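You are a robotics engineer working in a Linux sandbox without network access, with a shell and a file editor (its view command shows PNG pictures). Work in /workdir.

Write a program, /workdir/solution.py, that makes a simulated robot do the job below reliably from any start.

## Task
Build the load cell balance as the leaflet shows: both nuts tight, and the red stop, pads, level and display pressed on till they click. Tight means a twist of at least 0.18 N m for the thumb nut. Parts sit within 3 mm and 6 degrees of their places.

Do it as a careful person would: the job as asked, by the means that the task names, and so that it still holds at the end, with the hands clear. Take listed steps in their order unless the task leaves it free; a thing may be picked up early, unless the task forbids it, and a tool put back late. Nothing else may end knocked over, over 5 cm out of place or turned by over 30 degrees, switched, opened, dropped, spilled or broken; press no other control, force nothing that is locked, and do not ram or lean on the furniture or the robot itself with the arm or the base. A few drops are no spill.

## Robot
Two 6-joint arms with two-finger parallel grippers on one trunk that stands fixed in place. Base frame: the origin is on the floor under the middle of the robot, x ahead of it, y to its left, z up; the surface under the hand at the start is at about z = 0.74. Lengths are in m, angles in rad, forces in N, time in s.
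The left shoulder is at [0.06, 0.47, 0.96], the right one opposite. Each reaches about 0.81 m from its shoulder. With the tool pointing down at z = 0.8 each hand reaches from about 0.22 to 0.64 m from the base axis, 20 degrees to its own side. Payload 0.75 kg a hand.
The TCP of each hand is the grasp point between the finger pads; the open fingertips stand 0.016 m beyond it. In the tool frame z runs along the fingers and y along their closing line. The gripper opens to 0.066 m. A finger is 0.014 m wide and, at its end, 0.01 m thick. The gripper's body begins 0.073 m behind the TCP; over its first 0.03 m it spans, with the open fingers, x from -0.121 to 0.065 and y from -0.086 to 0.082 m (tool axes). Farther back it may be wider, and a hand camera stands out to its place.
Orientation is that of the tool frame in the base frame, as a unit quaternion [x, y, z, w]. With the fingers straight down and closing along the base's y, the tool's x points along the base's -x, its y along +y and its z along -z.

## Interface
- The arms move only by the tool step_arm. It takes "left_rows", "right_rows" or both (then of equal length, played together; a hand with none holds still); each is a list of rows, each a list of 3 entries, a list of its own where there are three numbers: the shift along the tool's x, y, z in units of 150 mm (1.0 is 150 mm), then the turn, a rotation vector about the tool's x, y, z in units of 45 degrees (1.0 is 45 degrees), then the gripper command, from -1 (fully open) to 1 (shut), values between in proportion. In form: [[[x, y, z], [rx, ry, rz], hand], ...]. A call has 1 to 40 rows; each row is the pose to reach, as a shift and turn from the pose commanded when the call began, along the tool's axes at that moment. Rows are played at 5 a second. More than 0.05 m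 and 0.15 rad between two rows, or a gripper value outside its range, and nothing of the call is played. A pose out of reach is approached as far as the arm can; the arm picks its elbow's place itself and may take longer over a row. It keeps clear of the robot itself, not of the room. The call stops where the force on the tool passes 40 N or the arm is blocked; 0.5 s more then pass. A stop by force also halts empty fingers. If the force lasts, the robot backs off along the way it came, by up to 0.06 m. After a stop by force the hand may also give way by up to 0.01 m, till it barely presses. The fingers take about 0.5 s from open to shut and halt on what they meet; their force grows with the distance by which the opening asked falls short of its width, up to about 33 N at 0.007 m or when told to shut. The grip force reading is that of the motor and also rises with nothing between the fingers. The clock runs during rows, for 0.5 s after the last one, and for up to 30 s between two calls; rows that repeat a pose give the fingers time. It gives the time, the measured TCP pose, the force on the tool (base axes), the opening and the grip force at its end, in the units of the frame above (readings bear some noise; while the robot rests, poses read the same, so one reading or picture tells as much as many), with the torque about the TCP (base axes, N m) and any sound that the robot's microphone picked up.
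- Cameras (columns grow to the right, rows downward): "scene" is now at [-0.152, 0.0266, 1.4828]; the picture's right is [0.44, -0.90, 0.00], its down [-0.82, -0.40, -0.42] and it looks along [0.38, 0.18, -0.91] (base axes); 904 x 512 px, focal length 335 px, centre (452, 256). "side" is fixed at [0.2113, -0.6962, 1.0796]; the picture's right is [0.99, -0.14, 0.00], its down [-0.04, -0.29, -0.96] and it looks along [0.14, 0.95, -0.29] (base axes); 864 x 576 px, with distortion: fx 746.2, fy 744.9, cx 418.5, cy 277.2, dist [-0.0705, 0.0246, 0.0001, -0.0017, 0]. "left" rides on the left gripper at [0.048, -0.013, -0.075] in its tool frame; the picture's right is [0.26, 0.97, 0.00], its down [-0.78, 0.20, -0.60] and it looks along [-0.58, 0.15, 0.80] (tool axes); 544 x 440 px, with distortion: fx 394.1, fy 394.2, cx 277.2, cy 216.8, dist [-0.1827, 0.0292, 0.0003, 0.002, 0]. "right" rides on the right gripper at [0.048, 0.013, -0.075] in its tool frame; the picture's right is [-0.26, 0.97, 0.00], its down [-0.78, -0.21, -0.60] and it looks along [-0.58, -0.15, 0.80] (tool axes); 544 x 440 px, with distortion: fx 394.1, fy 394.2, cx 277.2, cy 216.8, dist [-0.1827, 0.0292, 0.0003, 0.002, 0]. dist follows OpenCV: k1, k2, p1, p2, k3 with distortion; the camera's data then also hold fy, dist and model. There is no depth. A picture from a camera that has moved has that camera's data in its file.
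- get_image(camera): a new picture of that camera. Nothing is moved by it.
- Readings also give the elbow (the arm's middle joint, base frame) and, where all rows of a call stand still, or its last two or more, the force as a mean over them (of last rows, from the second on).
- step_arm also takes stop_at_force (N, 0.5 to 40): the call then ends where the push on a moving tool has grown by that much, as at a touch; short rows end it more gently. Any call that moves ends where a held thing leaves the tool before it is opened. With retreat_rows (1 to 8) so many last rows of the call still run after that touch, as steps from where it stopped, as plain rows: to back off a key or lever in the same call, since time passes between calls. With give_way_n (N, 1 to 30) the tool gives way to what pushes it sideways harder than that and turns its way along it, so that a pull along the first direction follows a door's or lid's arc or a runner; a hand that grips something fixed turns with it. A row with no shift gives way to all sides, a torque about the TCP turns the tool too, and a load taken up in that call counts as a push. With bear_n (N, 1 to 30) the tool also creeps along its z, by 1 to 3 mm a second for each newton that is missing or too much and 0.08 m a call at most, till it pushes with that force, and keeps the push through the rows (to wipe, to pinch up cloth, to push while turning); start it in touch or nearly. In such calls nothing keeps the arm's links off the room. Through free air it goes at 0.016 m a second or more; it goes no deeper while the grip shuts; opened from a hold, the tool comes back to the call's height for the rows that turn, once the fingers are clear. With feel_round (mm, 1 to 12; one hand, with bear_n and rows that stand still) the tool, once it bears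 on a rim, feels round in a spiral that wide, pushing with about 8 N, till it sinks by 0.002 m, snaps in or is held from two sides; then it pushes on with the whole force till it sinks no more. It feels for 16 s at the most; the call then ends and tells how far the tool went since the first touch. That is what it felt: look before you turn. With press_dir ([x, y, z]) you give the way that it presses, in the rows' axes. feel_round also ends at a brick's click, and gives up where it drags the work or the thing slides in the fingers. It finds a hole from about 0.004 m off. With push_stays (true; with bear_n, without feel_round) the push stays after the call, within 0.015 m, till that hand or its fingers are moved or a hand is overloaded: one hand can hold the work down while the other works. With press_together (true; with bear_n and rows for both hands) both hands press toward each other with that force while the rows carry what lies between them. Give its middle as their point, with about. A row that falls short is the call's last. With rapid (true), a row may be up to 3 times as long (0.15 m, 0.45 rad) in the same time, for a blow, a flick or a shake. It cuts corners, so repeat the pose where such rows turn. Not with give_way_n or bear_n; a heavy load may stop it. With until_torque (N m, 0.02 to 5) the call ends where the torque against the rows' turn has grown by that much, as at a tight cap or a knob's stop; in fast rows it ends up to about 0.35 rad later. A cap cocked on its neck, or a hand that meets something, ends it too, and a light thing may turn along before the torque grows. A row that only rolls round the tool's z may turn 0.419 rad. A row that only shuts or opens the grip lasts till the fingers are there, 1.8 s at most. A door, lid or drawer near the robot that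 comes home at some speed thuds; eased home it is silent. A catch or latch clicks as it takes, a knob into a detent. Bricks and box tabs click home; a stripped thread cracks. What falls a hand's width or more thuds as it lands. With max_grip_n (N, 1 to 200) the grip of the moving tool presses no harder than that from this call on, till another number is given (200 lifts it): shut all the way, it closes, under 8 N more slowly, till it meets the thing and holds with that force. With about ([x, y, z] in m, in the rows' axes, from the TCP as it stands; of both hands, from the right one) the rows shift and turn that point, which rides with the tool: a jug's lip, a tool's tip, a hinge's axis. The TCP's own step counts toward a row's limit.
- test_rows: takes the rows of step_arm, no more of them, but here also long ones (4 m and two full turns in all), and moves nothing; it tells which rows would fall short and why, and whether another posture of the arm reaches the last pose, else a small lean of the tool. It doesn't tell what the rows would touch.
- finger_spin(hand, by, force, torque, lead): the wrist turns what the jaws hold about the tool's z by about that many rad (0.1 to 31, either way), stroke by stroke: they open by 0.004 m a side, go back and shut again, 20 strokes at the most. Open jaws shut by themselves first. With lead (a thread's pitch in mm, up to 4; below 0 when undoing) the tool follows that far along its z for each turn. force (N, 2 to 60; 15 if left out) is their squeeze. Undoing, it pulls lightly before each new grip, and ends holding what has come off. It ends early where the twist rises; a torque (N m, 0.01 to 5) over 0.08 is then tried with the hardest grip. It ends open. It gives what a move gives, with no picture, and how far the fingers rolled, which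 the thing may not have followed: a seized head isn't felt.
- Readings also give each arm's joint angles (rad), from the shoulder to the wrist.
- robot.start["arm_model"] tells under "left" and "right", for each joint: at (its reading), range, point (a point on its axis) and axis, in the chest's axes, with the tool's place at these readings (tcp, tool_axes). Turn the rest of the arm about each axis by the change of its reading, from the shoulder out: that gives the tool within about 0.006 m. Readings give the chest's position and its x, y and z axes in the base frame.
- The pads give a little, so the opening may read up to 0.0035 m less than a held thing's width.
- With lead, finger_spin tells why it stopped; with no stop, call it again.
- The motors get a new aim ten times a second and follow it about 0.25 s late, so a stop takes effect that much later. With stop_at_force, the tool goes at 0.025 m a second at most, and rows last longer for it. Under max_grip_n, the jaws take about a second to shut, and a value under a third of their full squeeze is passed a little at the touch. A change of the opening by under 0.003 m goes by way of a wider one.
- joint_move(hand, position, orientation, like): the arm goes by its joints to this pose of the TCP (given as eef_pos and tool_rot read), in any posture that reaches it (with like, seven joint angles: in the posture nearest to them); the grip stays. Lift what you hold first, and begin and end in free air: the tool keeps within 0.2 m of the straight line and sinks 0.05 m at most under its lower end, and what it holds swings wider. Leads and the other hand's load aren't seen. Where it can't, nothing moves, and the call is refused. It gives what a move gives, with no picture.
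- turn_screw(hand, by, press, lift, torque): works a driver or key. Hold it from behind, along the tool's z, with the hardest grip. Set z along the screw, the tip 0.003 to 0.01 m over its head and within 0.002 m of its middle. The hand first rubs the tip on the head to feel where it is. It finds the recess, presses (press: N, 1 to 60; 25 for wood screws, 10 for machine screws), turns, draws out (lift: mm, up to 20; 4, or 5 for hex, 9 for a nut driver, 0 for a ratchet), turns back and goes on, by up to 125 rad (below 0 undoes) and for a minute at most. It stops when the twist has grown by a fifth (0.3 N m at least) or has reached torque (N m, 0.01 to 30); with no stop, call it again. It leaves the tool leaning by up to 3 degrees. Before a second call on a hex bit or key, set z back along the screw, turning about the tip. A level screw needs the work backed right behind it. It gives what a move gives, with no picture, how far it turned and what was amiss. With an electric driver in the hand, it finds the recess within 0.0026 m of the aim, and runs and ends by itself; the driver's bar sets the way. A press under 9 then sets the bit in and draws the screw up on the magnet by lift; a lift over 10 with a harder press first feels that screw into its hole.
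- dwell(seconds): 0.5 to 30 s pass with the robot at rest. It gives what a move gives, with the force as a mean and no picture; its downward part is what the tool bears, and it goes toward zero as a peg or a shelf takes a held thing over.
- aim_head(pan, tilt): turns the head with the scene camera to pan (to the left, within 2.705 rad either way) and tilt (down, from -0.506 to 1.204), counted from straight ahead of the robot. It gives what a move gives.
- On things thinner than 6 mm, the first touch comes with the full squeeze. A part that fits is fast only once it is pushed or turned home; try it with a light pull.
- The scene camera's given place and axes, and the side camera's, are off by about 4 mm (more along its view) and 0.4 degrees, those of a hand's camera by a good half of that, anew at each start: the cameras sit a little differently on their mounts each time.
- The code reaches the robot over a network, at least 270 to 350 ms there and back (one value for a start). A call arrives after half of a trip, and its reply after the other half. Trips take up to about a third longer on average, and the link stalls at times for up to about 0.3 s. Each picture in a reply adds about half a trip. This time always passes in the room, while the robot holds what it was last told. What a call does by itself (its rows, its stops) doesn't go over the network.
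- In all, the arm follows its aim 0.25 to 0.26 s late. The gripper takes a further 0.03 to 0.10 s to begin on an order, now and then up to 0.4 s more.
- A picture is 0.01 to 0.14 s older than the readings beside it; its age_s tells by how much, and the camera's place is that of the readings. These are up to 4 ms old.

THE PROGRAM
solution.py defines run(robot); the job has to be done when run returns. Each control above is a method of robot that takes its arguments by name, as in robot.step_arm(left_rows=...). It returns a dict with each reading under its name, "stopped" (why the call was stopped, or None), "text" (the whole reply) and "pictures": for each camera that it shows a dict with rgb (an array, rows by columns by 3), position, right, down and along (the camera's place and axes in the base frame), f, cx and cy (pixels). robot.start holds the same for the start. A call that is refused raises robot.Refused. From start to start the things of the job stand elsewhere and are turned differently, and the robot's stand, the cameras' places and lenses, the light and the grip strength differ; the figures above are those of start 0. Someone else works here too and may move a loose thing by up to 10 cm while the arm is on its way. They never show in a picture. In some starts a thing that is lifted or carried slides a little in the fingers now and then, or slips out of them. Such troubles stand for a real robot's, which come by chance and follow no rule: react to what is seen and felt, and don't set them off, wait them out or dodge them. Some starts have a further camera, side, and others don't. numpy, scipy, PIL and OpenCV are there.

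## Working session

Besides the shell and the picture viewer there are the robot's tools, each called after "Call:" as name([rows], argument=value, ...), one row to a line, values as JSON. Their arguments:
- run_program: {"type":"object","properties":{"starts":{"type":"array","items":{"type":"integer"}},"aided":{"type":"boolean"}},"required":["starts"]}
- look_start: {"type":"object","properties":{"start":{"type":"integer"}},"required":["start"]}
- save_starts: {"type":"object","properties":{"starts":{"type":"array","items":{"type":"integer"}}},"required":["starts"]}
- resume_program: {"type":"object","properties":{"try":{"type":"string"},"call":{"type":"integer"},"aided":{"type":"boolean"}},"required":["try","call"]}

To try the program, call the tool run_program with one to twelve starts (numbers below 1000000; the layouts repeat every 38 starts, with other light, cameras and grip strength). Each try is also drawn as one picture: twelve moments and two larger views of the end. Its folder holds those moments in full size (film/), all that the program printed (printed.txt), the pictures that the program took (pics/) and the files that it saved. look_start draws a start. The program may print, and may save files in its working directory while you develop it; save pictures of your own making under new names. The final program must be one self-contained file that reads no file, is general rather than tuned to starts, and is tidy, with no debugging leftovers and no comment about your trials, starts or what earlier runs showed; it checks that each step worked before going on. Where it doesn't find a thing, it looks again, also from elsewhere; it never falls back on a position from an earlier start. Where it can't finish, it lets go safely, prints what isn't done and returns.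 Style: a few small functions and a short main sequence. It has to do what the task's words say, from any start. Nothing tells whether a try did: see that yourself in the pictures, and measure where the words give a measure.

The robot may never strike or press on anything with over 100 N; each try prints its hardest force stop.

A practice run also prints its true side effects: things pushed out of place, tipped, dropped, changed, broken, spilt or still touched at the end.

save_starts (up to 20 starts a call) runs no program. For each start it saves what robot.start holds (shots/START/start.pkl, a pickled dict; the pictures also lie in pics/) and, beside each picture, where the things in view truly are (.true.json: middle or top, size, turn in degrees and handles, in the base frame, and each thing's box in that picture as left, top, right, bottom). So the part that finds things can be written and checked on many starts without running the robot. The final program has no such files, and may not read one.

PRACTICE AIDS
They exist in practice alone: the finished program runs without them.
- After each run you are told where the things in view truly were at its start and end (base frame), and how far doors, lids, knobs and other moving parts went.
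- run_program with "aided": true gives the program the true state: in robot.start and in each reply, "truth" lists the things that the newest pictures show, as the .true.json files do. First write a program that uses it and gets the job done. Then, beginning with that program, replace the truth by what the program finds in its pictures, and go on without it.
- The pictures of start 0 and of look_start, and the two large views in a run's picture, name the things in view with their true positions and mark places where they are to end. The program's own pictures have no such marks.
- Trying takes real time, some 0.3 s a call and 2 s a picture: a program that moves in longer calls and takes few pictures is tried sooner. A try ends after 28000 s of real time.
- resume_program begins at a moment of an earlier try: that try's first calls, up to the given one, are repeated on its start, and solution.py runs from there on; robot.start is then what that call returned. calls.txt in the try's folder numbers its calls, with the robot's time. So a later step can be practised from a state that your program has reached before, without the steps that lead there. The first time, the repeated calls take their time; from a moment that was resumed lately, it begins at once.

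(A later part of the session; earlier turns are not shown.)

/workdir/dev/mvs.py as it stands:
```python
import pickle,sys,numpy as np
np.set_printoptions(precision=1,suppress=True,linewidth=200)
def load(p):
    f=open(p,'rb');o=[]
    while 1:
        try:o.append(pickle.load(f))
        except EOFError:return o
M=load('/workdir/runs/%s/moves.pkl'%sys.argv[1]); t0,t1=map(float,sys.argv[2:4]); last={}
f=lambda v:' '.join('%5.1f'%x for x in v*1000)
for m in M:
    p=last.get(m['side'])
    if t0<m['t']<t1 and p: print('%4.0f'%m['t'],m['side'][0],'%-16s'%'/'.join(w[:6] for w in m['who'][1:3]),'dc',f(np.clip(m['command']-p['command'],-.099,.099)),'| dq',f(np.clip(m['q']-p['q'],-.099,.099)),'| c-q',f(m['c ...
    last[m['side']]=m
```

Call:
run_program(starts=[110,111,112,113,77,79,103,86,97,102,136,145], aided=true)

```text
start 110: the program ran to its end; ended at 1154 s after 439 calls; force stops 0; side effects: none; picture: runs/032_start110/film.png
truly, at the start (base frame, m): blue spacer middle [0.488, 0.407, 0.746], turned 71.0 degrees; bar load cell middle [0.31, 0.389, 0.765], turned -69.0 degrees; blue spacer middle [0.416, 0.386, 0.746], turned 78.0 degrees; pan carrier middle [0.316, -0.175, 0.748], turned -23.0 degrees; round pan middle [0.479, -0.164, 0.753], turned -1.0 degrees; overload stop middle [0.25, 0.26, 0.746], turned 169.0 degrees; thumb nut middle [0.545, 0.136, 0.747], turned 132.0 degrees; thumb nut middle [0.554, 0.2, 0.747], turned 36.0 degrees; bubble level middle [0.543, 0.43, 0.748], turned 165.0 degrees; display module middle [0.566, 0.291, 0.751], turned -10.0 degrees; pan pad middle [0.43, 0.48, 0.749], turned 88.0 degrees; pan pad middle [0.33, 0.496, 0.749], turned -60.0 degrees; pan pad middle [0.507, 0.328, 0.749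], turned -161.0 degrees; pan pad middle [0.379, 0.279, 0.749], turned -9.0 degrees; balance base middle [0.365, 0.13, 0.768], turned -90.0 degrees; yellow tipped slug middle [0.35, -0.31, 0.76], turned 0.0 degrees
truly, at the end (base frame, m): blue spacer middle [0.386, 0.214, 0.76], turned -89.0 degrees; bar load cell middle [0.386, 0.161, 0.791], turned -90.0 degrees; blue spacer middle [0.387, 0.107, 0.794], turned 90.0 degrees; pan carrier middle [0.387, 0.109, 0.808], turned 90.0 degrees; round pan middle [0.479, -0.164, 0.753], turned -1.0 degrees; overload stop middle [0.387, 0.107, 0.76], turned 170.0 degrees; thumb nut middle [0.545, 0.136, 0.747], turned 132.0 degrees; thumb nut middle [0.386, 0.213, 0.795], turned 120.0 degrees; bubble level middle [0.543, 0.43, 0.748], turned 165.0 degrees; display module middle [0.566, 0.291, 0.751], turned -10.0 degrees; pan pad middle [0.43, 0.48, 0.749], turned 88.0 degrees; pan pad middle [0.33, 0.496, 0.749], turned -60.0 degrees; pan pad middle [0.507, 0.328, 0.749], turned -161.0 degrees; pan pad middle [0.379, 0.279, 0.749], turned -9.0 degrees; check weight body middle [0.385, -0.46, 0.788], turned -90.0 degrees; blue weight case middle [0.3, 0.58, 0.748], turned -84.0 degrees
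313 first nut: the thumb nut is not where it seemed to be
361 first nut: the thumb nut is not where it seemed to be
802 carrier: the carrier is not where it seemed to be
916 second nut: the thumb nut is not where it seemed to be
954 second nut: the thumb nut is not where it seemed to be
985 second nut: the thumb nut is not where it seemed to be
1006 second nut: no thumb nut is to be seen within reach
1033 second nut: no thumb nut is to be seen within reach
1060 second nut: no thumb nut is to be seen within reach
1087 second nut: no thumb nut is to be seen within reach
1113 second nut: no thumb nut is to be seen within reach
1140 second nut: no thumb nut is to be seen within reach
1154 Not done: second nut, pad 1, pad 2, pad 3, pad 4, level, display, pan

start 111: the program ran to its end; ended at 1746 s after 784 calls; force stops 0; side effects: none; picture: runs/032_start111/film.png
truly, at the start (base frame, m): blue spacer middle [0.447, 0.329, 0.746], turned 107.0 degrees; bar load cell middle [0.365, 0.255, 0.765], turned -115.0 degrees; blue spacer middle [0.543, 0.136, 0.746], turned -69.0 degrees; pan carrier middle [0.341, -0.275, 0.748], turned -40.0 degrees; round pan middle [0.553, -0.25, 0.753], turned -3.0 degrees; overload stop middle [0.634, 0.393, 0.746], turned -63.0 degrees; thumb nut middle [0.625, 0.268, 0.747], turned 127.0 degrees; thumb nut middle [0.431, 0.386, 0.747], turned 87.0 degrees; bubble level middle [0.546, 0.275, 0.748], turned -60.0 degrees; display module middle [0.542, 0.035, 0.751], turned -87.0 degrees; pan pad middle [0.3, 0.092, 0.749], turned -117.0 degrees; pan pad middle [0.624, 0.124, 0.749], turned 25.0 degrees; pan pad middle [0.395, -0.144, 0.749], turned -46.0 degrees; pan pad middle [0.343, -0.151, 0.749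], turned -30.0 degrees; blue weight case middle [0.35, 0.48, 0.748], turned -84.0 degrees; balance base middle [0.415, 0.03, 0.768], turned -90.0 degrees
truly, at the end (base frame, m): blue spacer middle [0.438, 0.006, 0.794], turned 90.0 degrees; bar load cell middle [0.438, 0.059, 0.791], turned -90.0 degrees; blue spacer middle [0.438, 0.112, 0.76], turned -90.0 degrees; pan carrier middle [0.438, 0.006, 0.808], turned 90.0 degrees; round pan middle [0.437, 0.004, 0.835], turned 40.0 degrees; overload stop middle [0.437, 0.006, 0.76], turned -108.0 degrees; thumb nut middle [0.438, 0.006, 0.816], turned 32.0 degrees; thumb nut middle [0.437, 0.112, 0.795], turned 49.0 degrees; bubble level middle [0.36, -0.066, 0.762], turned -105.0 degrees; display module middle [0.361, 0.099, 0.765], turned -90.0 degrees; pan pad middle [0.484, 0.006, 0.818], turned -77.0 degrees; pan pad middle [0.392, 0.006, 0.818], turned 54.0 degrees; pan pad middle [0.438, -0.04, 0.818], turned -46.0 degrees; pan pad middle [0.438, 0.052, 0.818], turned 16.0 degrees; green tipped slug middle [0.355, -0.41, 0.76], turned 0.0 degrees; check weight body middle [0.435, -0.56, 0.788], turned -90.0 degrees
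1283 pad 2: the pad is not where it seemed to be
1363 pad 3: the display is not where it seemed to be
1553 display: no display is to be seen within reach
1746 The balance is built.

start 112: the program ran to its end; ended at 1513 s after 684 calls; force stops 0; side effects: none; picture: runs/032_start112/film.png
truly, at the start (base frame, m): blue spacer middle [0.467, 0.334, 0.746], turned -10.0 degrees; bar load cell middle [0.55, 0.247, 0.765], turned -85.0 degrees; blue spacer middle [0.595, 0.457, 0.746], turned -123.0 degrees; pan carrier middle [0.37, -0.222, 0.748], turned 36.0 degrees; round pan middle [0.559, -0.164, 0.753], turned -22.0 degrees; overload stop middle [0.36, 0.372, 0.746], turned 84.0 degrees; thumb nut middle [0.617, 0.323, 0.747], turned -130.0 degrees; thumb nut middle [0.371, 0.278, 0.747], turned 37.0 degrees; bubble level middle [0.445, 0.259, 0.748], turned -126.0 degrees; display module middle [0.571, 0.107, 0.751], turned -59.0 degrees; pan pad middle [0.648, 0.101, 0.749], turned -70.0 degrees; pan pad middle [0.294, 0.126, 0.749], turned -50.0 degrees; pan pad middle [0.615, 0.17, 0.749], turned 43.0 degrees; pan pad middle [0.364, -0.088, 0.749], turned -118.0 degrees; balance base middle [0.415, 0.08, 0.768], turned -90.0 degrees; green tipped slug middle [0.355, -0.36, 0.76], turned 0.0 degrees
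truly, at the end (base frame, m): blue spacer middle [0.436, 0.163, 0.76], turned -90.0 degrees; bar load cell middle [0.436, 0.11, 0.791], turned -90.0 degrees; blue spacer middle [0.435, 0.058, 0.794], turned 90.0 degrees; pan carrier middle [0.435, 0.058, 0.808], turned -90.0 degrees; round pan middle [0.435, 0.058, 0.835], turned 42.0 degrees; overload stop middle [0.436, 0.057, 0.76], turned 55.0 degrees; thumb nut middle [0.435, 0.057, 0.816], turned 100.0 degrees; thumb nut middle [0.436, 0.163, 0.795], turned -14.0 degrees; bubble level middle [0.359, -0.015, 0.762], turned -156.0 degrees; display module middle [0.36, 0.15, 0.765], turned -90.0 degrees; pan pad middle [0.389, 0.058, 0.818], turned -70.0 degrees; pan pad middle [0.435, 0.012, 0.818], turned -63.0 degrees; pan pad middle [0.436, 0.104, 0.818], turned 102.0 degrees; pan pad middle [0.481, 0.057, 0.818], turned -102.0 degrees; check weight body middle [0.435, -0.51, 0.788], turned -90.0 degrees; blue weight case middle [0.35, 0.53, 0.748], turned -84.0 degrees
1512 The balance is built.

start 113: the program ran to its end; ended at 1832 s after 787 calls; force stops 0; side effects: none; picture: runs/032_start113/film.png
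truly, at the start (base frame, m): blue spacer middle [0.368, 0.271, 0.746], turned 74.0 degrees; bar load cell middle [0.283, 0.159, 0.765], turned -90.0 degrees; blue spacer middle [0.434, 0.12, 0.746], turned 168.0 degrees; pan carrier middle [0.318, -0.383, 0.748], turned -164.0 degrees; round pan middle [0.49, -0.356, 0.753], turned -171.0 degrees; overload stop middle [0.475, 0.187, 0.746], turned 18.0 degrees; thumb nut middle [0.511, 0.036, 0.747], turned -90.0 degrees; thumb nut middle [0.411, 0.176, 0.747], turned -32.0 degrees; bubble level middle [0.339, 0.099, 0.748], turned 8.0 degrees; display module middle [0.532, -0.136, 0.751], turned 119.0 degrees; pan pad middle [0.629, 0.187, 0.749], turned 160.0 degrees; pan pad middle [0.382, 0.136, 0.749], turned 89.0 degrees; pan pad middle [0.484, -0.042, 0.749], turned -113.0 degrees; pan pad middle [0.474, 0.012, 0.749], turned 15.0 degrees; balance base middle [0.365, -0.07, 0.768], turned -90.0 degrees; blue weight case middle [0.3, 0.38, 0.748], turned -84.0 degrees
truly, at the end (base frame, m): blue spacer middle [0.388, -0.092, 0.794], turned 90.0 degrees; bar load cell middle [0.387, -0.039, 0.791], turned -90.0 degrees; blue spacer middle [0.387, 0.013, 0.76], turned 90.0 degrees; pan carrier middle [0.388, -0.092, 0.808], turned -90.0 degrees; round pan middle [0.387, -0.094, 0.835], turned -134.0 degrees; overload stop middle [0.387, -0.092, 0.76], turned -2.0 degrees; thumb nut middle [0.387, -0.092, 0.816], turned -139.0 degrees; thumb nut middle [0.386, 0.014, 0.795], turned -46.0 degrees; bubble level middle [0.31, -0.165, 0.762], turned 24.0 degrees; display module middle [0.31, 0.0, 0.765], turned -89.0 degrees; pan pad middle [0.434, -0.092, 0.818], turned -154.0 degrees; pan pad middle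 [0.387, -0.046, 0.818], turned 73.0 degrees; pan pad middle [0.388, -0.138, 0.818], turned -133.0 degrees; pan pad middle [0.342, -0.092, 0.818], turned 15.0 degrees; yellow tipped slug middle [0.35, -0.51, 0.76], turned 0.0 degrees; green tipped slug middle [0.305, -0.51, 0.76], turned 0.0 degrees
truly, parts that move: brown mailer right inner wall turns from 90 (shut) to 0 (open) degrees: 0 at the start, 0 to 0 on the way, 0 at the end; brown mailer right wall top turns from 90 (shut) to 0 (open) degrees: 0 at the start, 0 to 0 on the way, 0 at the end
262 load cell: the load cell is not where it seemed to be
1832 The balance is built.

start 77: the program ran to its end; ended at 1641 s after 750 calls; force stops 0; side effects: none; picture: runs/032_start77/film.png
truly, at the start (base frame, m): blue spacer middle [0.504, 0.374, 0.746], turned -100.0 degrees; bar load cell middle [0.331, 0.36, 0.765], turned 104.0 degrees; blue spacer middle [0.309, 0.223, 0.746], turned -128.0 degrees; pan carrier middle [0.34, -0.178, 0.748], turned 178.0 degrees; round pan middle [0.552, -0.241, 0.753], turned 161.0 degrees; overload stop middle [0.557, 0.239, 0.746], turned -142.0 degrees; thumb nut middle [0.466, 0.268, 0.747], turned -66.0 degrees; thumb nut middle [0.404, 0.36, 0.747], turned -106.0 degrees; bubble level middle [0.573, 0.156, 0.748], turned 43.0 degrees; display module middle [0.56, 0.044, 0.751], turned 33.0 degrees; pan pad middle [0.529, 0.144, 0.749], turned 57.0 degrees; pan pad middle [0.557, -0.116, 0.749], turned -34.0 degrees; pan pad middle [0.44, 0.221, 0.749], turned 174.0 degrees; pan pad middle [0.625, 0.182, 0.749], turned 94.0 degrees; blue weight case middle [0.35, 0.48, 0.748], turned -84.0 degrees; red weight tin middle [0.445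, 0.485, 0.748], turned -102.0 degrees
truly, at the end (base frame, m): blue spacer middle [0.434, 0.01, 0.794], turned 90.0 degrees; bar load cell middle [0.434, 0.063, 0.791], turned -90.0 degrees; blue spacer middle [0.434, 0.115, 0.76], turned -89.0 degrees; pan carrier middle [0.434, 0.01, 0.808], turned -90.0 degrees; round pan middle [0.433, 0.01, 0.835], turned -149.0 degrees; overload stop middle [0.435, 0.009, 0.76], turned 158.0 degrees; thumb nut middle [0.434, 0.01, 0.816], turned -121.0 degrees; thumb nut middle [0.434, 0.115, 0.795], turned -176.0 degrees; bubble level middle [0.359, -0.063, 0.762], turned 28.0 degrees; display module middle [0.358, 0.102, 0.765], turned -89.0 degrees; pan pad middle [0.388, 0.01, 0.818], turned 27.0 degrees; pan pad middle [0.433, -0.036, 0.818], turned -4.0 degrees; pan pad middle [0.434, 0.056, 0.818], turned 129.0 degrees; pan pad middle [0.48, 0.01, 0.818], turned 94.0 degrees; green tipped slug middle [0.355, -0.41, 0.76], turned 0.0 degrees; check weight body middle [0.435, -0.56, 0.788], turned -90.0 degrees
110 red stop: the red stop is not where it seemed to be
1641 The balance is built.

start 79: the program ran to its end; ended at 1948 s after 848 calls; force stops 0; side effects: none; picture: runs/032_start79/film.png
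truly, at the start (base frame, m): blue spacer middle [0.572, 0.261, 0.746], turned -127.0 degrees; bar load cell middle [0.345, 0.293, 0.765], turned 71.0 degrees; blue spacer middle [0.546, 0.341, 0.746], turned 5.0 degrees; pan carrier middle [0.368, -0.276, 0.748], turned -89.0 degrees; round pan middle [0.527, -0.268, 0.753], turned -73.0 degrees; overload stop middle [0.599, 0.188, 0.746], turned 29.0 degrees; thumb nut middle [0.469, 0.168, 0.747], turned 60.0 degrees; thumb nut middle [0.358, 0.171, 0.747], turned 127.0 degrees; bubble level middle [0.606, 0.116, 0.748], turned -148.0 degrees; display module middle [0.571, -0.051, 0.751], turned 122.0 degrees; pan pad middle [0.476, 0.238, 0.749], turned 12.0 degrees; pan pad middle [0.489, 0.348, 0.749], turned 70.0 degrees; pan pad middle [0.522, 0.171, 0.749], turned -38.0 degrees; pan pad middle [0.297, 0.02, 0.749], turned 72.0 degrees; blue weight case middle [0.35, 0.43, 0.748], turned -84.0 degrees; red weight tin middle [0.445, 0.435, 0.748], turned -102.0 degrees
truly, at the end (base frame, m): blue spacer middle [0.436, 0.062, 0.76], turned 90.0 degrees; bar load cell middle [0.436, 0.009, 0.791], turned -90.0 degrees; blue spacer middle [0.436, -0.044, 0.794], turned 89.0 degrees; pan carrier middle [0.436, -0.044, 0.808], turned -91.0 degrees; round pan middle [0.436, -0.044, 0.835], turned -43.0 degrees; overload stop middle [0.436, -0.043, 0.76], turned 44.0 degrees; thumb nut middle [0.436, -0.044, 0.816], turned 56.0 degrees; thumb nut middle [0.436, 0.063, 0.795], turned 98.0 degrees; bubble level middle [0.359, -0.116, 0.762], turned -73.0 degrees; display module middle [0.36, 0.049, 0.765], turned -90.0 degrees; pan pad middle [0.437, 0.002, 0.818], turned -20.0 degrees; pan pad middle [0.482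, -0.044, 0.818], turned 9.0 degrees; pan pad middle [0.436, -0.09, 0.818], turned 22.0 degrees; pan pad middle [0.39, -0.043, 0.818], turned 89.0 degrees; green tipped slug middle [0.355, -0.46, 0.76], turned 0.0 degrees; yellow tipped slug middle [0.4, -0.46, 0.76], turned 0.0 degrees
1727 level: the level does not go on
1948 The balance is built.

start 103: the program ran to its end; ended at 1633 s after 719 calls; force stops 0; side effects: none; picture: runs/032_start103/film.png
truly, at the start (base frame, m): blue spacer middle [0.317, 0.355, 0.746], turned 127.0 degrees; bar load cell middle [0.379, 0.418, 0.765], turned -90.0 degrees; blue spacer middle [0.624, 0.432, 0.746], turned 82.0 degrees; pan carrier middle [0.395, -0.12, 0.748], turned 82.0 degrees; round pan middle [0.552, -0.081, 0.753], turned 173.0 degrees; overload stop middle [0.524, 0.189, 0.746], turned -47.0 degrees; thumb nut middle [0.308, 0.423, 0.747], turned -102.0 degrees; thumb nut middle [0.562, 0.332, 0.747], turned -170.0 degrees; bubble level middle [0.528, 0.281, 0.748], turned -88.0 degrees; display module middle [0.596, 0.182, 0.751], turned 7.0 degrees; pan pad middle [0.5, 0.02, 0.749], turned 94.0 degrees; pan pad middle [0.48, 0.527, 0.749], turned -114.0 degrees; pan pad middle [0.507, 0.383, 0.749], turned -1.0 degrees; pan pad middle [0.399, -0.007, 0.749], turned 29.0 degrees; balance base middle [0.415, 0.18, 0.768], turned -90.0 degrees; blue weight case middle [0.35, 0.63, 0.748], turned -84.0 degrees
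truly, at the end (base frame, m): blue spacer middle [0.435, 0.265, 0.76], turned 91.0 degrees; bar load cell middle [0.435, 0.212, 0.791], turned -90.0 degrees; blue spacer middle [0.435, 0.159, 0.794], turned -90.0 degrees; pan carrier middle [0.435, 0.16, 0.808], turned 90.0 degrees; round pan middle [0.433, 0.16, 0.835], turned -163.0 degrees; overload stop middle [0.436, 0.159, 0.76], turned -93.0 degrees; thumb nut middle [0.434, 0.265, 0.795], turned -150.0 degrees; thumb nut middle [0.435, 0.159, 0.816], turned 170.0 degrees; bubble level middle [0.36, 0.086, 0.762], turned -134.0 degrees; display module middle [0.358, 0.251, 0.765], turned -88.0 degrees; pan pad middle [0.481, 0.159, 0.818], turned 138.0 degrees; pan pad middle [0.389, 0.16, 0.818], turned -160.0 degrees; pan pad middle [0.435, 0.206, 0.818], turned -48.0 degrees; pan pad middle [0.434, 0.114, 0.818], turned 43.0 degrees; check weight body middle [0.435, -0.41, 0.788], turned -90.0 degrees; blue weight case middle [0.35, 0.63, 0.748], turned -84.0 degrees
1633 The balance is built.

start 86: the program ran to its end; ended at 1756 s after 774 calls; force stops 0; side effects: none; picture: runs/032_start86/film.png
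truly, at the start (base frame, m): blue spacer middle [0.498, 0.142, 0.746], turned -89.0 degrees; bar load cell middle [0.287, 0.21, 0.765], turned -106.0 degrees; blue spacer middle [0.429, 0.184, 0.746], turned 174.0 degrees; pan carrier middle [0.292, -0.321, 0.748], turned 25.0 degrees; round pan middle [0.455, -0.34, 0.753], turned 81.0 degrees; overload stop middle [0.557, -0.004, 0.746], turned 142.0 degrees; thumb nut middle [0.612, 0.282, 0.747], turned 98.0 degrees; thumb nut middle [0.576, 0.14, 0.747], turned -61.0 degrees; bubble level middle [0.418, 0.124, 0.748], turned 62.0 degrees; display module middle [0.559, -0.126, 0.751], turned -105.0 degrees; pan pad middle [0.546, 0.23, 0.749], turned -44.0 degrees; pan pad middle [0.379, 0.245, 0.749], turned 102.0 degrees; pan pad middle [0.563, 0.326, 0.749], turned 133.0 degrees; pan pad middle [0.486, -0.041, 0.749], turned 61.0 degrees; balance base middle [0.365, -0.07, 0.768], turned -90.0 degrees; red weight tin middle [0.395, 0.385, 0.748], turned -102.0 degrees
truly, at the end (base frame, m): blue spacer middle [0.386, -0.092, 0.794], turned -90.0 degrees; bar load cell middle [0.386, -0.039, 0.791], turned -90.0 degrees; blue spacer middle [0.385, 0.014, 0.76], turned 91.0 degrees; pan carrier middle [0.386, -0.092, 0.808], turned 90.0 degrees; round pan middle [0.386, -0.092, 0.835], turned 113.0 degrees; overload stop middle [0.386, -0.092, 0.76], turned 112.0 degrees; thumb nut middle [0.385, 0.014, 0.795], turned -6.0 degrees; thumb nut middle [0.386, -0.092, 0.816], turned -80.0 degrees; bubble level middle [0.31, -0.164, 0.762], turned 97.0 degrees; display module middle [0.309, 0.001, 0.765], turned -89.0 degrees; pan pad middle [0.34, -0.092, 0.818], turned -57.0 degrees; pan pad middle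 [0.432, -0.091, 0.818], turned 147.0 degrees; pan pad middle [0.386, -0.046, 0.818], turned 85.0 degrees; pan pad middle [0.386, -0.138, 0.818], turned 73.0 degrees; yellow tipped slug middle [0.35, -0.51, 0.76], turned 0.0 degrees; green tipped slug middle [0.305, -0.51, 0.76], turned 0.0 degrees
truly, parts that move: brown mailer right inner wall turns from 90 (shut) to 0 (open) degrees: 0 at the start, 0 to 0 on the way, 0 at the end
1756 The balance is built.

start 97: the program ran to its end; ended at 2203 s after 976 calls; force stops 0; side effects: none; picture: runs/032_start97/film.png
truly, at the start (base frame, m): blue spacer middle [0.435, 0.249, 0.746], turned 22.0 degrees; bar load cell middle [0.466, 0.343, 0.765], turned 12.0 degrees; blue spacer middle [0.595, 0.234, 0.746], turned -142.0 degrees; pan carrier middle [0.412, -0.304, 0.748], turned 105.0 degrees; round pan middle [0.572, -0.333, 0.753], turned -79.0 degrees; overload stop middle [0.682, 0.167, 0.746], turned 79.0 degrees; thumb nut middle [0.511, 0.241, 0.747], turned 6.0 degrees; thumb nut middle [0.484, 0.157, 0.747], turned -52.0 degrees; bubble level middle [0.546, 0.144, 0.748], turned 126.0 degrees; display module middle [0.63, -0.14, 0.751], turned -6.0 degrees; pan pad middle [0.416, 0.137, 0.749], turned 5.0 degrees; pan pad middle [0.344, 0.072, 0.749], turned -104.0 degrees; pan pad middle [0.438, 0.178, 0.749], turned -135.0 degrees; pan pad middle [0.473, -0.21, 0.749], turned 95.0 degrees; balance base middle [0.465, -0.02, 0.768], turned -90.0 degrees; blue weight case middle [0.4, 0.43, 0.748], turned -84.0 degrees
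truly, at the end (base frame, m): blue spacer middle [0.485, 0.063, 0.76], turned -90.0 degrees; bar load cell middle [0.485, 0.01, 0.791], turned -90.0 degrees; blue spacer middle [0.486, -0.043, 0.794], turned -88.0 degrees; pan carrier middle [0.486, -0.043, 0.808], turned 92.0 degrees; round pan middle [0.486, -0.044, 0.835], turned -26.0 degrees; overload stop middle [0.486, -0.043, 0.76], turned 63.0 degrees; thumb nut middle [0.485, 0.063, 0.795], turned -42.0 degrees; thumb nut middle [0.486, -0.043, 0.816], turned -59.0 degrees; bubble level middle [0.409, -0.115, 0.762], turned 171.0 degrees; display module middle [0.409, 0.05, 0.765], turned -90.0 degrees; pan pad middle [0.484, 0.003, 0.818], turned 21.0 degrees; pan pad middle [0.488, -0.089, 0.818], turned -86.0 degrees; pan pad middle [0.532, -0.041, 0.818], turned -134.0 degrees; pan pad middle [0.44, -0.045, 0.818], turned 95.0 degrees; green tipped slug middle [0.405, -0.46, 0.76], turned 0.0 degrees; yellow tipped slug middle [0.45, -0.46, 0.76], turned 0.0 degrees
350 load cell: the load cell is not to be seen in the fingers
2203 The balance is built.

start 102: the program ran to its end; ended at 2125 s after 977 calls; force stops 0; side effects: none; picture: runs/032_start102/film.png
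truly, at the start (base frame, m): blue spacer middle [0.583, 0.195, 0.746], turned -151.0 degrees; bar load cell middle [0.457, 0.202, 0.765], turned -10.0 degrees; blue spacer middle [0.648, 0.354, 0.746], turned 142.0 degrees; pan carrier middle [0.401, -0.29, 0.748], turned 43.0 degrees; round pan middle [0.568, -0.293, 0.753], turned -95.0 degrees; overload stop middle [0.492, 0.368, 0.746], turned 21.0 degrees; thumb nut middle [0.651, 0.267, 0.747], turned -149.0 degrees; thumb nut middle [0.667, -0.125, 0.747], turned 174.0 degrees; bubble level middle [0.39, 0.264, 0.748], turned -113.0 degrees; display module middle [0.553, -0.157, 0.751], turned -18.0 degrees; pan pad middle [0.672, 0.172, 0.749], turned -59.0 degrees; pan pad middle [0.537, 0.304, 0.749], turned -36.0 degrees; pan pad middle [0.58, 0.131, 0.749], turned -88.0 degrees; pan pad middle [0.349, -0.065, 0.749], turned -103.0 degrees; brown mailer front wall middle [0.385, 0.78, 0.741], turned to 0.0 degrees (shut 90.0, open 0.0); brown mailer right front ear middle [0.386, 0.67, 0.741], turned to -0.0 degrees (shut 90.0, open 0.0)
truly, at the end (base frame, m): blue spacer middle [0.494, 0.007, 0.794], turned 92.0 degrees; bar load cell middle [0.492, 0.06, 0.791], turned -89.0 degrees; blue spacer middle [0.491, 0.114, 0.76], turned 91.0 degrees; pan carrier middle [0.494, 0.007, 0.808], turned 92.0 degrees; round pan middle [0.493, 0.006, 0.835], turned -32.0 degrees; overload stop middle [0.493, 0.007, 0.76], turned -23.0 degrees; thumb nut middle [0.491, 0.113, 0.795], turned 149.0 degrees; thumb nut middle [0.493, 0.007, 0.816], turned 114.0 degrees; bubble level middle [0.417, -0.066, 0.762], turned -158.0 degrees; display module middle [0.415, 0.099, 0.765], turned -89.0 degrees; pan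 pad middle [0.54, 0.009, 0.818], turned -58.0 degrees; pan pad middle [0.492, 0.053, 0.818], turned -77.0 degrees; pan pad middle [0.495, -0.039, 0.818], turned -57.0 degrees; pan pad middle [0.448, 0.006, 0.818], turned -76.0 degrees; green tipped slug middle [0.405, -0.41, 0.76], turned 0.0 degrees; check weight body middle [0.485, -0.56, 0.788], turned -90.0 degrees
truly, parts that move: brown mailer front wall turns from 90 (shut) to 0 (open) degrees: 0 at the start, 0 to 0 on the way, 0 at the end; brown mailer right front ear turns from 90 (shut) to 0 (open) degrees: -0 at the start, -0 to -0 on the way, -0 at the end
1071 second nut: the fingers missed the second nut
1203 second nut: the fingers missed the second nut
1393 second nut: the fingers missed the second nut
2125 The balance is built.

start 136: the program ran to its end; ended at 2105 s after 968 calls; force stops 0; side effects: none; picture: runs/032_start136/film.png
truly, at the start (base frame, m): blue spacer middle [0.517, 0.329, 0.746], turned 148.0 degrees; bar load cell middle [0.393, 0.259, 0.765], turned -93.0 degrees; blue spacer middle [0.497, 0.235, 0.746], turned 36.0 degrees; pan carrier middle [0.394, -0.307, 0.748], turned -4.0 degrees; round pan middle [0.586, -0.181, 0.753], turned 93.0 degrees; overload stop middle [0.711, 0.365, 0.746], turned 63.0 degrees; thumb nut middle [0.345, 0.12, 0.747], turned 123.0 degrees; thumb nut middle [0.576, 0.28, 0.747], turned -64.0 degrees; bubble level middle [0.695, 0.309, 0.748], turned -101.0 degrees; display module middle [0.619, -0.056, 0.751], turned -52.0 degrees; pan pad middle [0.519, 0.434, 0.749], turned -123.0 degrees; pan pad middle [0.619, 0.291, 0.749], turned -120.0 degrees; pan pad middle [0.592, 0.154, 0.749], turned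 -29.0 degrees; pan pad middle [0.575, 0.008, 0.749], turned 19.0 degrees; balance base middle [0.465, 0.03, 0.768], turned -90.0 degrees; green tipped slug middle [0.405, -0.41, 0.76], turned 0.0 degrees
truly, at the end (base frame, m): blue spacer middle [0.488, 0.113, 0.76], turned 90.0 degrees; bar load cell middle [0.486, 0.06, 0.791], turned -91.0 degrees; blue spacer middle [0.486, 0.006, 0.794], turned -91.0 degrees; pan carrier middle [0.485, 0.007, 0.808], turned 90.0 degrees; round pan middle [0.485, 0.006, 0.835], turned 136.0 degrees; overload stop middle [0.487, 0.007, 0.76], turned 2.0 degrees; thumb nut middle [0.485, 0.007, 0.816], turned 64.0 degrees; thumb nut middle [0.487, 0.113, 0.795], turned -154.0 degrees; bubble level middle [0.41, -0.065, 0.762], turned 168.0 degrees; display module middle [0.411, 0.1, 0.765], turned -90.0 degrees; pan pad middle [0.439, 0.007, 0.818], turned 117.0 degrees; pan pad middle [0.485, 0.053, 0.818], turned 180.0 degrees; pan pad middle [0.531, 0.007, 0.818], turned -43.0 degrees; pan pad middle [0.485, -0.039, 0.818], turned 48.0 degrees; green tipped slug middle [0.405, -0.41, 0.76], turned 0.0 degrees; blue weight case middle [0.4, 0.48, 0.748], turned -84.0 degrees
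111 red stop: the red stop cannot be set as it is held
868 second spacer: the second spacer does not go on
2105 The balance is built.

start 145: the program ran to its end; ended at 1955 s after 824 calls; force stops 1, the hardest at 46 N; side effects: none; picture: runs/032_start145/film.png
truly, at the start (base frame, m): blue spacer middle [0.571, 0.191, 0.746], turned -70.0 degrees; bar load cell middle [0.385, 0.221, 0.765], turned -73.0 degrees; blue spacer middle [0.507, 0.248, 0.746], turned -53.0 degrees; pan carrier middle [0.358, -0.229, 0.748], turned -100.0 degrees; round pan middle [0.53, -0.261, 0.753], turned 122.0 degrees; overload stop middle [0.317, 0.29, 0.746], turned 111.0 degrees; thumb nut middle [0.644, 0.298, 0.747], turned -59.0 degrees; thumb nut middle [0.563, 0.122, 0.747], turned 8.0 degrees; bubble level middle [0.335, 0.342, 0.748], turned 144.0 degrees; display module middle [0.571, -0.112, 0.751], turned -62.0 degrees; pan pad middle [0.535, -0.029, 0.749], turned -31.0 degrees; pan pad middle [0.323, 0.216, 0.749], turned 135.0 degrees; pan pad middle [0.298, -0.111, 0.749], turned -32.0 degrees; pan pad middle [0.634, -0.025, 0.749], turned 3.0 degrees; balance base middle [0.415, -0.02, 0.768], turned -90.0 degrees; green tipped slug middle [0.355, -0.46, 0.76], turned 0.0 degrees
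truly, at the end (base frame, m): blue spacer middle [0.435, 0.063, 0.76], turned -90.0 degrees; bar load cell middle [0.436, 0.01, 0.791], turned -90.0 degrees; blue spacer middle [0.436, -0.042, 0.794], turned -90.0 degrees; pan carrier middle [0.436, -0.042, 0.808], turned -90.0 degrees; round pan middle [0.436, -0.044, 0.835], turned 151.0 degrees; overload stop middle [0.436, -0.043, 0.76], turned 39.0 degrees; thumb nut middle [0.435, -0.043, 0.816], turned -114.0 degrees; thumb nut middle [0.435, 0.063, 0.795], turned -57.0 degrees; bubble level middle [0.36, -0.115, 0.762], turned 70.0 degrees; display module middle [0.359, 0.05, 0.765], turned -89.0 degrees; pan pad middle [0.436, -0.088, 0.818], turned -32.0 degrees; pan pad middle [0.436, 0.004, 0.818], turned 119.0 degrees; pan pad middle [0.39, -0.042, 0.818], turned -18.0 degrees; pan pad middle [0.482, -0.043, 0.818], turned 35.0 degrees; green tipped slug middle [0.355, -0.46, 0.76], turned 0.0 degrees; yellow tipped slug middle [0.4, -0.46, 0.76], turned 0.0 degrees
190 first spacer: the arm was stopped in row 5 (left hand): the force on the tool passed its limit at 46 N (the readings are from after the stop)
1555 pad 4: the pad cannot be set as it is held
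1955 The balance is built.
```

```bash
cd /workdir; grep -n -B2 "^!!" runs/032_start110/log.txt | cut -c1-110 | grep -v "found [^t]" | head -40; grep -n "sight" runs/032_start110/log.txt | awk '{printf "%s %s/%s  ",$2,$4,$5}'
```

```text
98-  [38] sight 0.61 50 [-3.2  0.3  0.6] [-0.  0.  0.]
99-  [39] sight 0.47 39 [0.3 0.1 0.3] [-0.  0.  0.]
100:!! first nut: the thumb nut is not where it seemed to be
--
113-  [40] sight 0.57 47 [-3.   0.2  0.5] [-0.  0.  0.]
114-  [41] sight 0.45 37 [-0.3 -0.1  0.3] [-0.  0.  0.]
115:!! first nut: the thumb nut is not where it seemed to be
--
210-  [79] sight 0.85 198 [-0.5  0.9  0.2] [ 0. -1.  0.]
211-  [80] sight 0.06 10 [-10.2   0.3   0.2] [-0.  0. 71.]
212:!! carrier: the carrier is not where it seemed to be
--
246-  second nut thumb nut left -8 0 26 [543. 139.]
247-  [93] sight 0.52 43 [-2.1 -2.1  0.6] [-0.  0.  0.]
248:!! second nut: the thumb nut is not where it seemed to be
--
257-  second nut thumb nut left -8 0 26 [543. 139.]
258-  [94] sight 0.46 38 [-2.3 -2.3  0.4] [-0.  0.  0.]
259:!! second nut: the thumb nut is not where it seemed to be
--
268-  second nut thumb nut left 15 0 26 [633. 541.]
269-  [95] sight 0.30 26 [ 9.1  0.  -0.1] [ 0.  0. -0.]
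270:!! second nut: the thumb nut is not where it seemed to be
--
278-  found thumb nut 0.45 [ 840. -401.  740.] 0
279:!! second nut: no thumb nut is to be seen within reach
--
287-  found thumb nut 0.46 [ 840. -401.  740.] 0
288:!! second nut: no thumb nut is to be seen within reach
--
296-  found thumb nut 0.43 [ 840. -401.  740.] 0
297:!! second nut: no thumb nut is to be seen within reach
--
305-  found thumb nut 0.44 [ 843. -401.  740.] 0
306:!! second nut: no thumb nut is to be seen within reach
--
314-  found thumb nut 0.44 [ 840. -401.  740.] 0
315:!! second nut: no thumb nut is to be seen within reach
--
323-  found thumb nut 0.44 [ 840. -401.  740.] 0
[10] 0.95/36  [11] 1.00/38  [19] 0.92/105  [20] 0.85/97  [28] 0.92/162  [29] 0.81/119  [30] 0.82/99  [38] 0.61/50  [39] 0.47/39  [40] 0.57/47  [41] 0.45/37  [42] 0.80/66  [43] 0.56/46  [67] 1.00/114  [68] 0.94/107  [78] 0.85/192  [79] 0.85/198  [80] 0.06/10  [81] 0.84/196  [82] 0.84/196  [83] 0.65/110  [93] 0.52/43  [94] 0.46/38  [95] 0.30/26  
```

```bash
cd /workdir; grep -n -B14 -A3 "force on the tool passed" runs/032_start145/log.txt | cut -c1-120 | head -24;  dev/py dev/mvs.py 032_start145 165 192 | cut -c1-160; grep -n -B3 "^!!" runs/032_start111/log.txt | cut -c1-110 | head -20; grep "display" runs/032_start111/log.txt | cut -c1-100
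```

```text
38-  lined [ 0.07  0.13 -0.34] 0.74
39-  lower 3 [ 0.33 -0.16  4.99] [-1.2, 2.5, 3.5] False
40-  press 4 [ 0.14 -0.06  2.08] [5.8, -8.7, 3.4] False
41-    ['heard: snap']
42-  press 8 [ 0.34 -0.25 -0.63] [-5.8, 7.4, 8.0] True
43-  [17] plate True 0.90 47 [ 0.2 -0.1  0. ] [-1. -0. -2.]
44-  [18] built 1.00 38 [-0.2 -0.1 -0.5] [-0. -0. -0.]
45-kept red stop t=153.0 cpu 26
46-  first spacer spacer left 0 0 26 [507. 250.]
47-  [19] sight 0.89 101 [  1.6 -11.4   0. ] [ -0.  -0. -65.]
48-  first spacer spacer left 0 0 26 [514. 259.]
49-  [20] sight 1.00 114 [-0.1 -0.1  0. ] [-0. -0.  3.]
50-  [21] sight 0.89 101 [ 0.1 -0.2 -0.5] [ 0. -0. -1.]
51-  over [ -4.79   2.46 -36.59]
52:   stopped: stopped in row 5 (left hand): the force on the tool passed its limit at 46 N (the readings
53:!! first spacer: the arm was stopped in row 5 (left hand): the force on the tool passed its limit at 46 N (the readin
54-  found pan 1.0 [ 537. -266.  740.] 0
55-  found display 0.97 [ 570. -113.  740.] 126
56-  found level 0.92 [336. 343. 740.] 0
 170 l travel/approa    dc  23.6   9.1 -17.1  -0.0   7.9  88.2 | dq  25.3  -1.3 -23.7  -1.9  15.3  89.6 | c-q  -2.3 -16.1  -9.0   0.2  -0.9  -4.1 | [ -2   3  -9
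 173 l move/approa      dc -10.8  99.0 -32.9  -2.6 -77.1 -13.8 | dq -11.5  86.8 -28.5   2.6 -72.4 -14.4 | c-q  -1.6  12.5 -13.4  -5.0  -5.6  -3.6 | [ -2   3  -9
 177 l creep/settle     dc   4.2  12.7   6.8   5.6  -2.7   5.1 | dq   0.9   3.2  -5.7  -2.6   2.6   6.7 | c-q   1.7  21.9  -0.8   3.1 -10.8  -5.1 | [ -2   3  -9
 179 l creep/settle     dc   0.9  11.0  -7.1  -2.9  20.6  -3.7 | dq   0.5   5.1  -9.0  -2.2  11.9  -2.9 | c-q   2.1  27.9   1.1   2.4  -2.1  -6.0 | [ -2   2  -9
 182 l creep/settle     dc   0.7   7.0  -9.0  -2.2   9.7   1.6 | dq   2.2   6.9 -12.0  -4.6  15.2   0.0 | c-q   0.5  28.0   4.2   4.8  -7.6  -4.4 | [ -2   2  -9
 185 l creep/settle     dc  -5.2  -8.7  24.1   4.4 -34.5  -1.5 | dq  -0.5  -7.5  15.0   2.0 -21.5   3.1 | c-q  -4.2  26.9  13.3   7.2 -20.7  -9.0 | [ -2   2  -9
 188 l creep/settle     dc   1.2   7.1 -19.0  -6.8  27.3   3.3 | dq   2.1   3.6  -6.8  -7.1   9.3   5.7 | c-q  -5.1  30.3   1.1   7.5  -2.7 -11.4 | [ -2   2  -9
289-kept pad 1 t=1264.3 cpu 90
290-  pad 2 pad left 20 0 14 [306.  94.]
291-  [129] sight 0.00 0 [ 0. -0. -0.] [ 0. -0. -0.]
292:!! pad 2: the pad is not where it seemed to be
--
319-kept pad 2 t=1351.5 cpu 110
320-  pad 3 display left 25 -0.55 36 [549.  40.]
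321-  [141] sight 0.18 32 [10.5 24.3  0.1] [   -0.     0. -2993.]
322:!! pad 3: the display is not where it seemed to be
--
393-  [174] plate True 0.98 43 [-0.6  0.3  0.4] [-0. -1.  3.]
394-  [175] built 0.74 53 [ 0.2 -0.2 -0.1] [-0.  0. -0.]
395-kept level t=1553.4 cpu 145
396:!! display: no display is to be seen within reach
--
447-  [200] built 0.85 159 [0.3 0.5 0.2] [ 4.  6. -0.]
448-  pan off [-0.2  -1.31] -0.41 1.32 (437.0 4.0 835.0 40.0) (438.0 6.0 808.0 90.0)
449-kept pan t=1736.5 cpu 171
450:!! The balance is built.
  found display 0.93 [546.  37. 740.] 90
  found display 0.75 [549.  40. 740.] 144
  pad 3 display left 25 -0.55 36 [549.  40.]
!! pad 3: the display is not where it seemed to be
  found display 0.3 [549.  43. 740.] 156
!! display: no display is to be seen within reach
  found display 0.55 [546.  43. 740.] 96
  display display left 30 0 36 [546.  43.]
  display display left 40 0 36 [545.  37.]
  display display left 7 0 36 [561. 157.]
kept display t=1662.7 cpu 166
```

```bash
cd /workdir; dev/py dev/notes.py 220 32/110:38,39,41,42,93,94; cp /tmp/n.png /tmp/n1.png;  dev/py dev/notes.py 0 32/145:20,21 32/111:129,141 32/110:80,83
```

```text
(no output)
```

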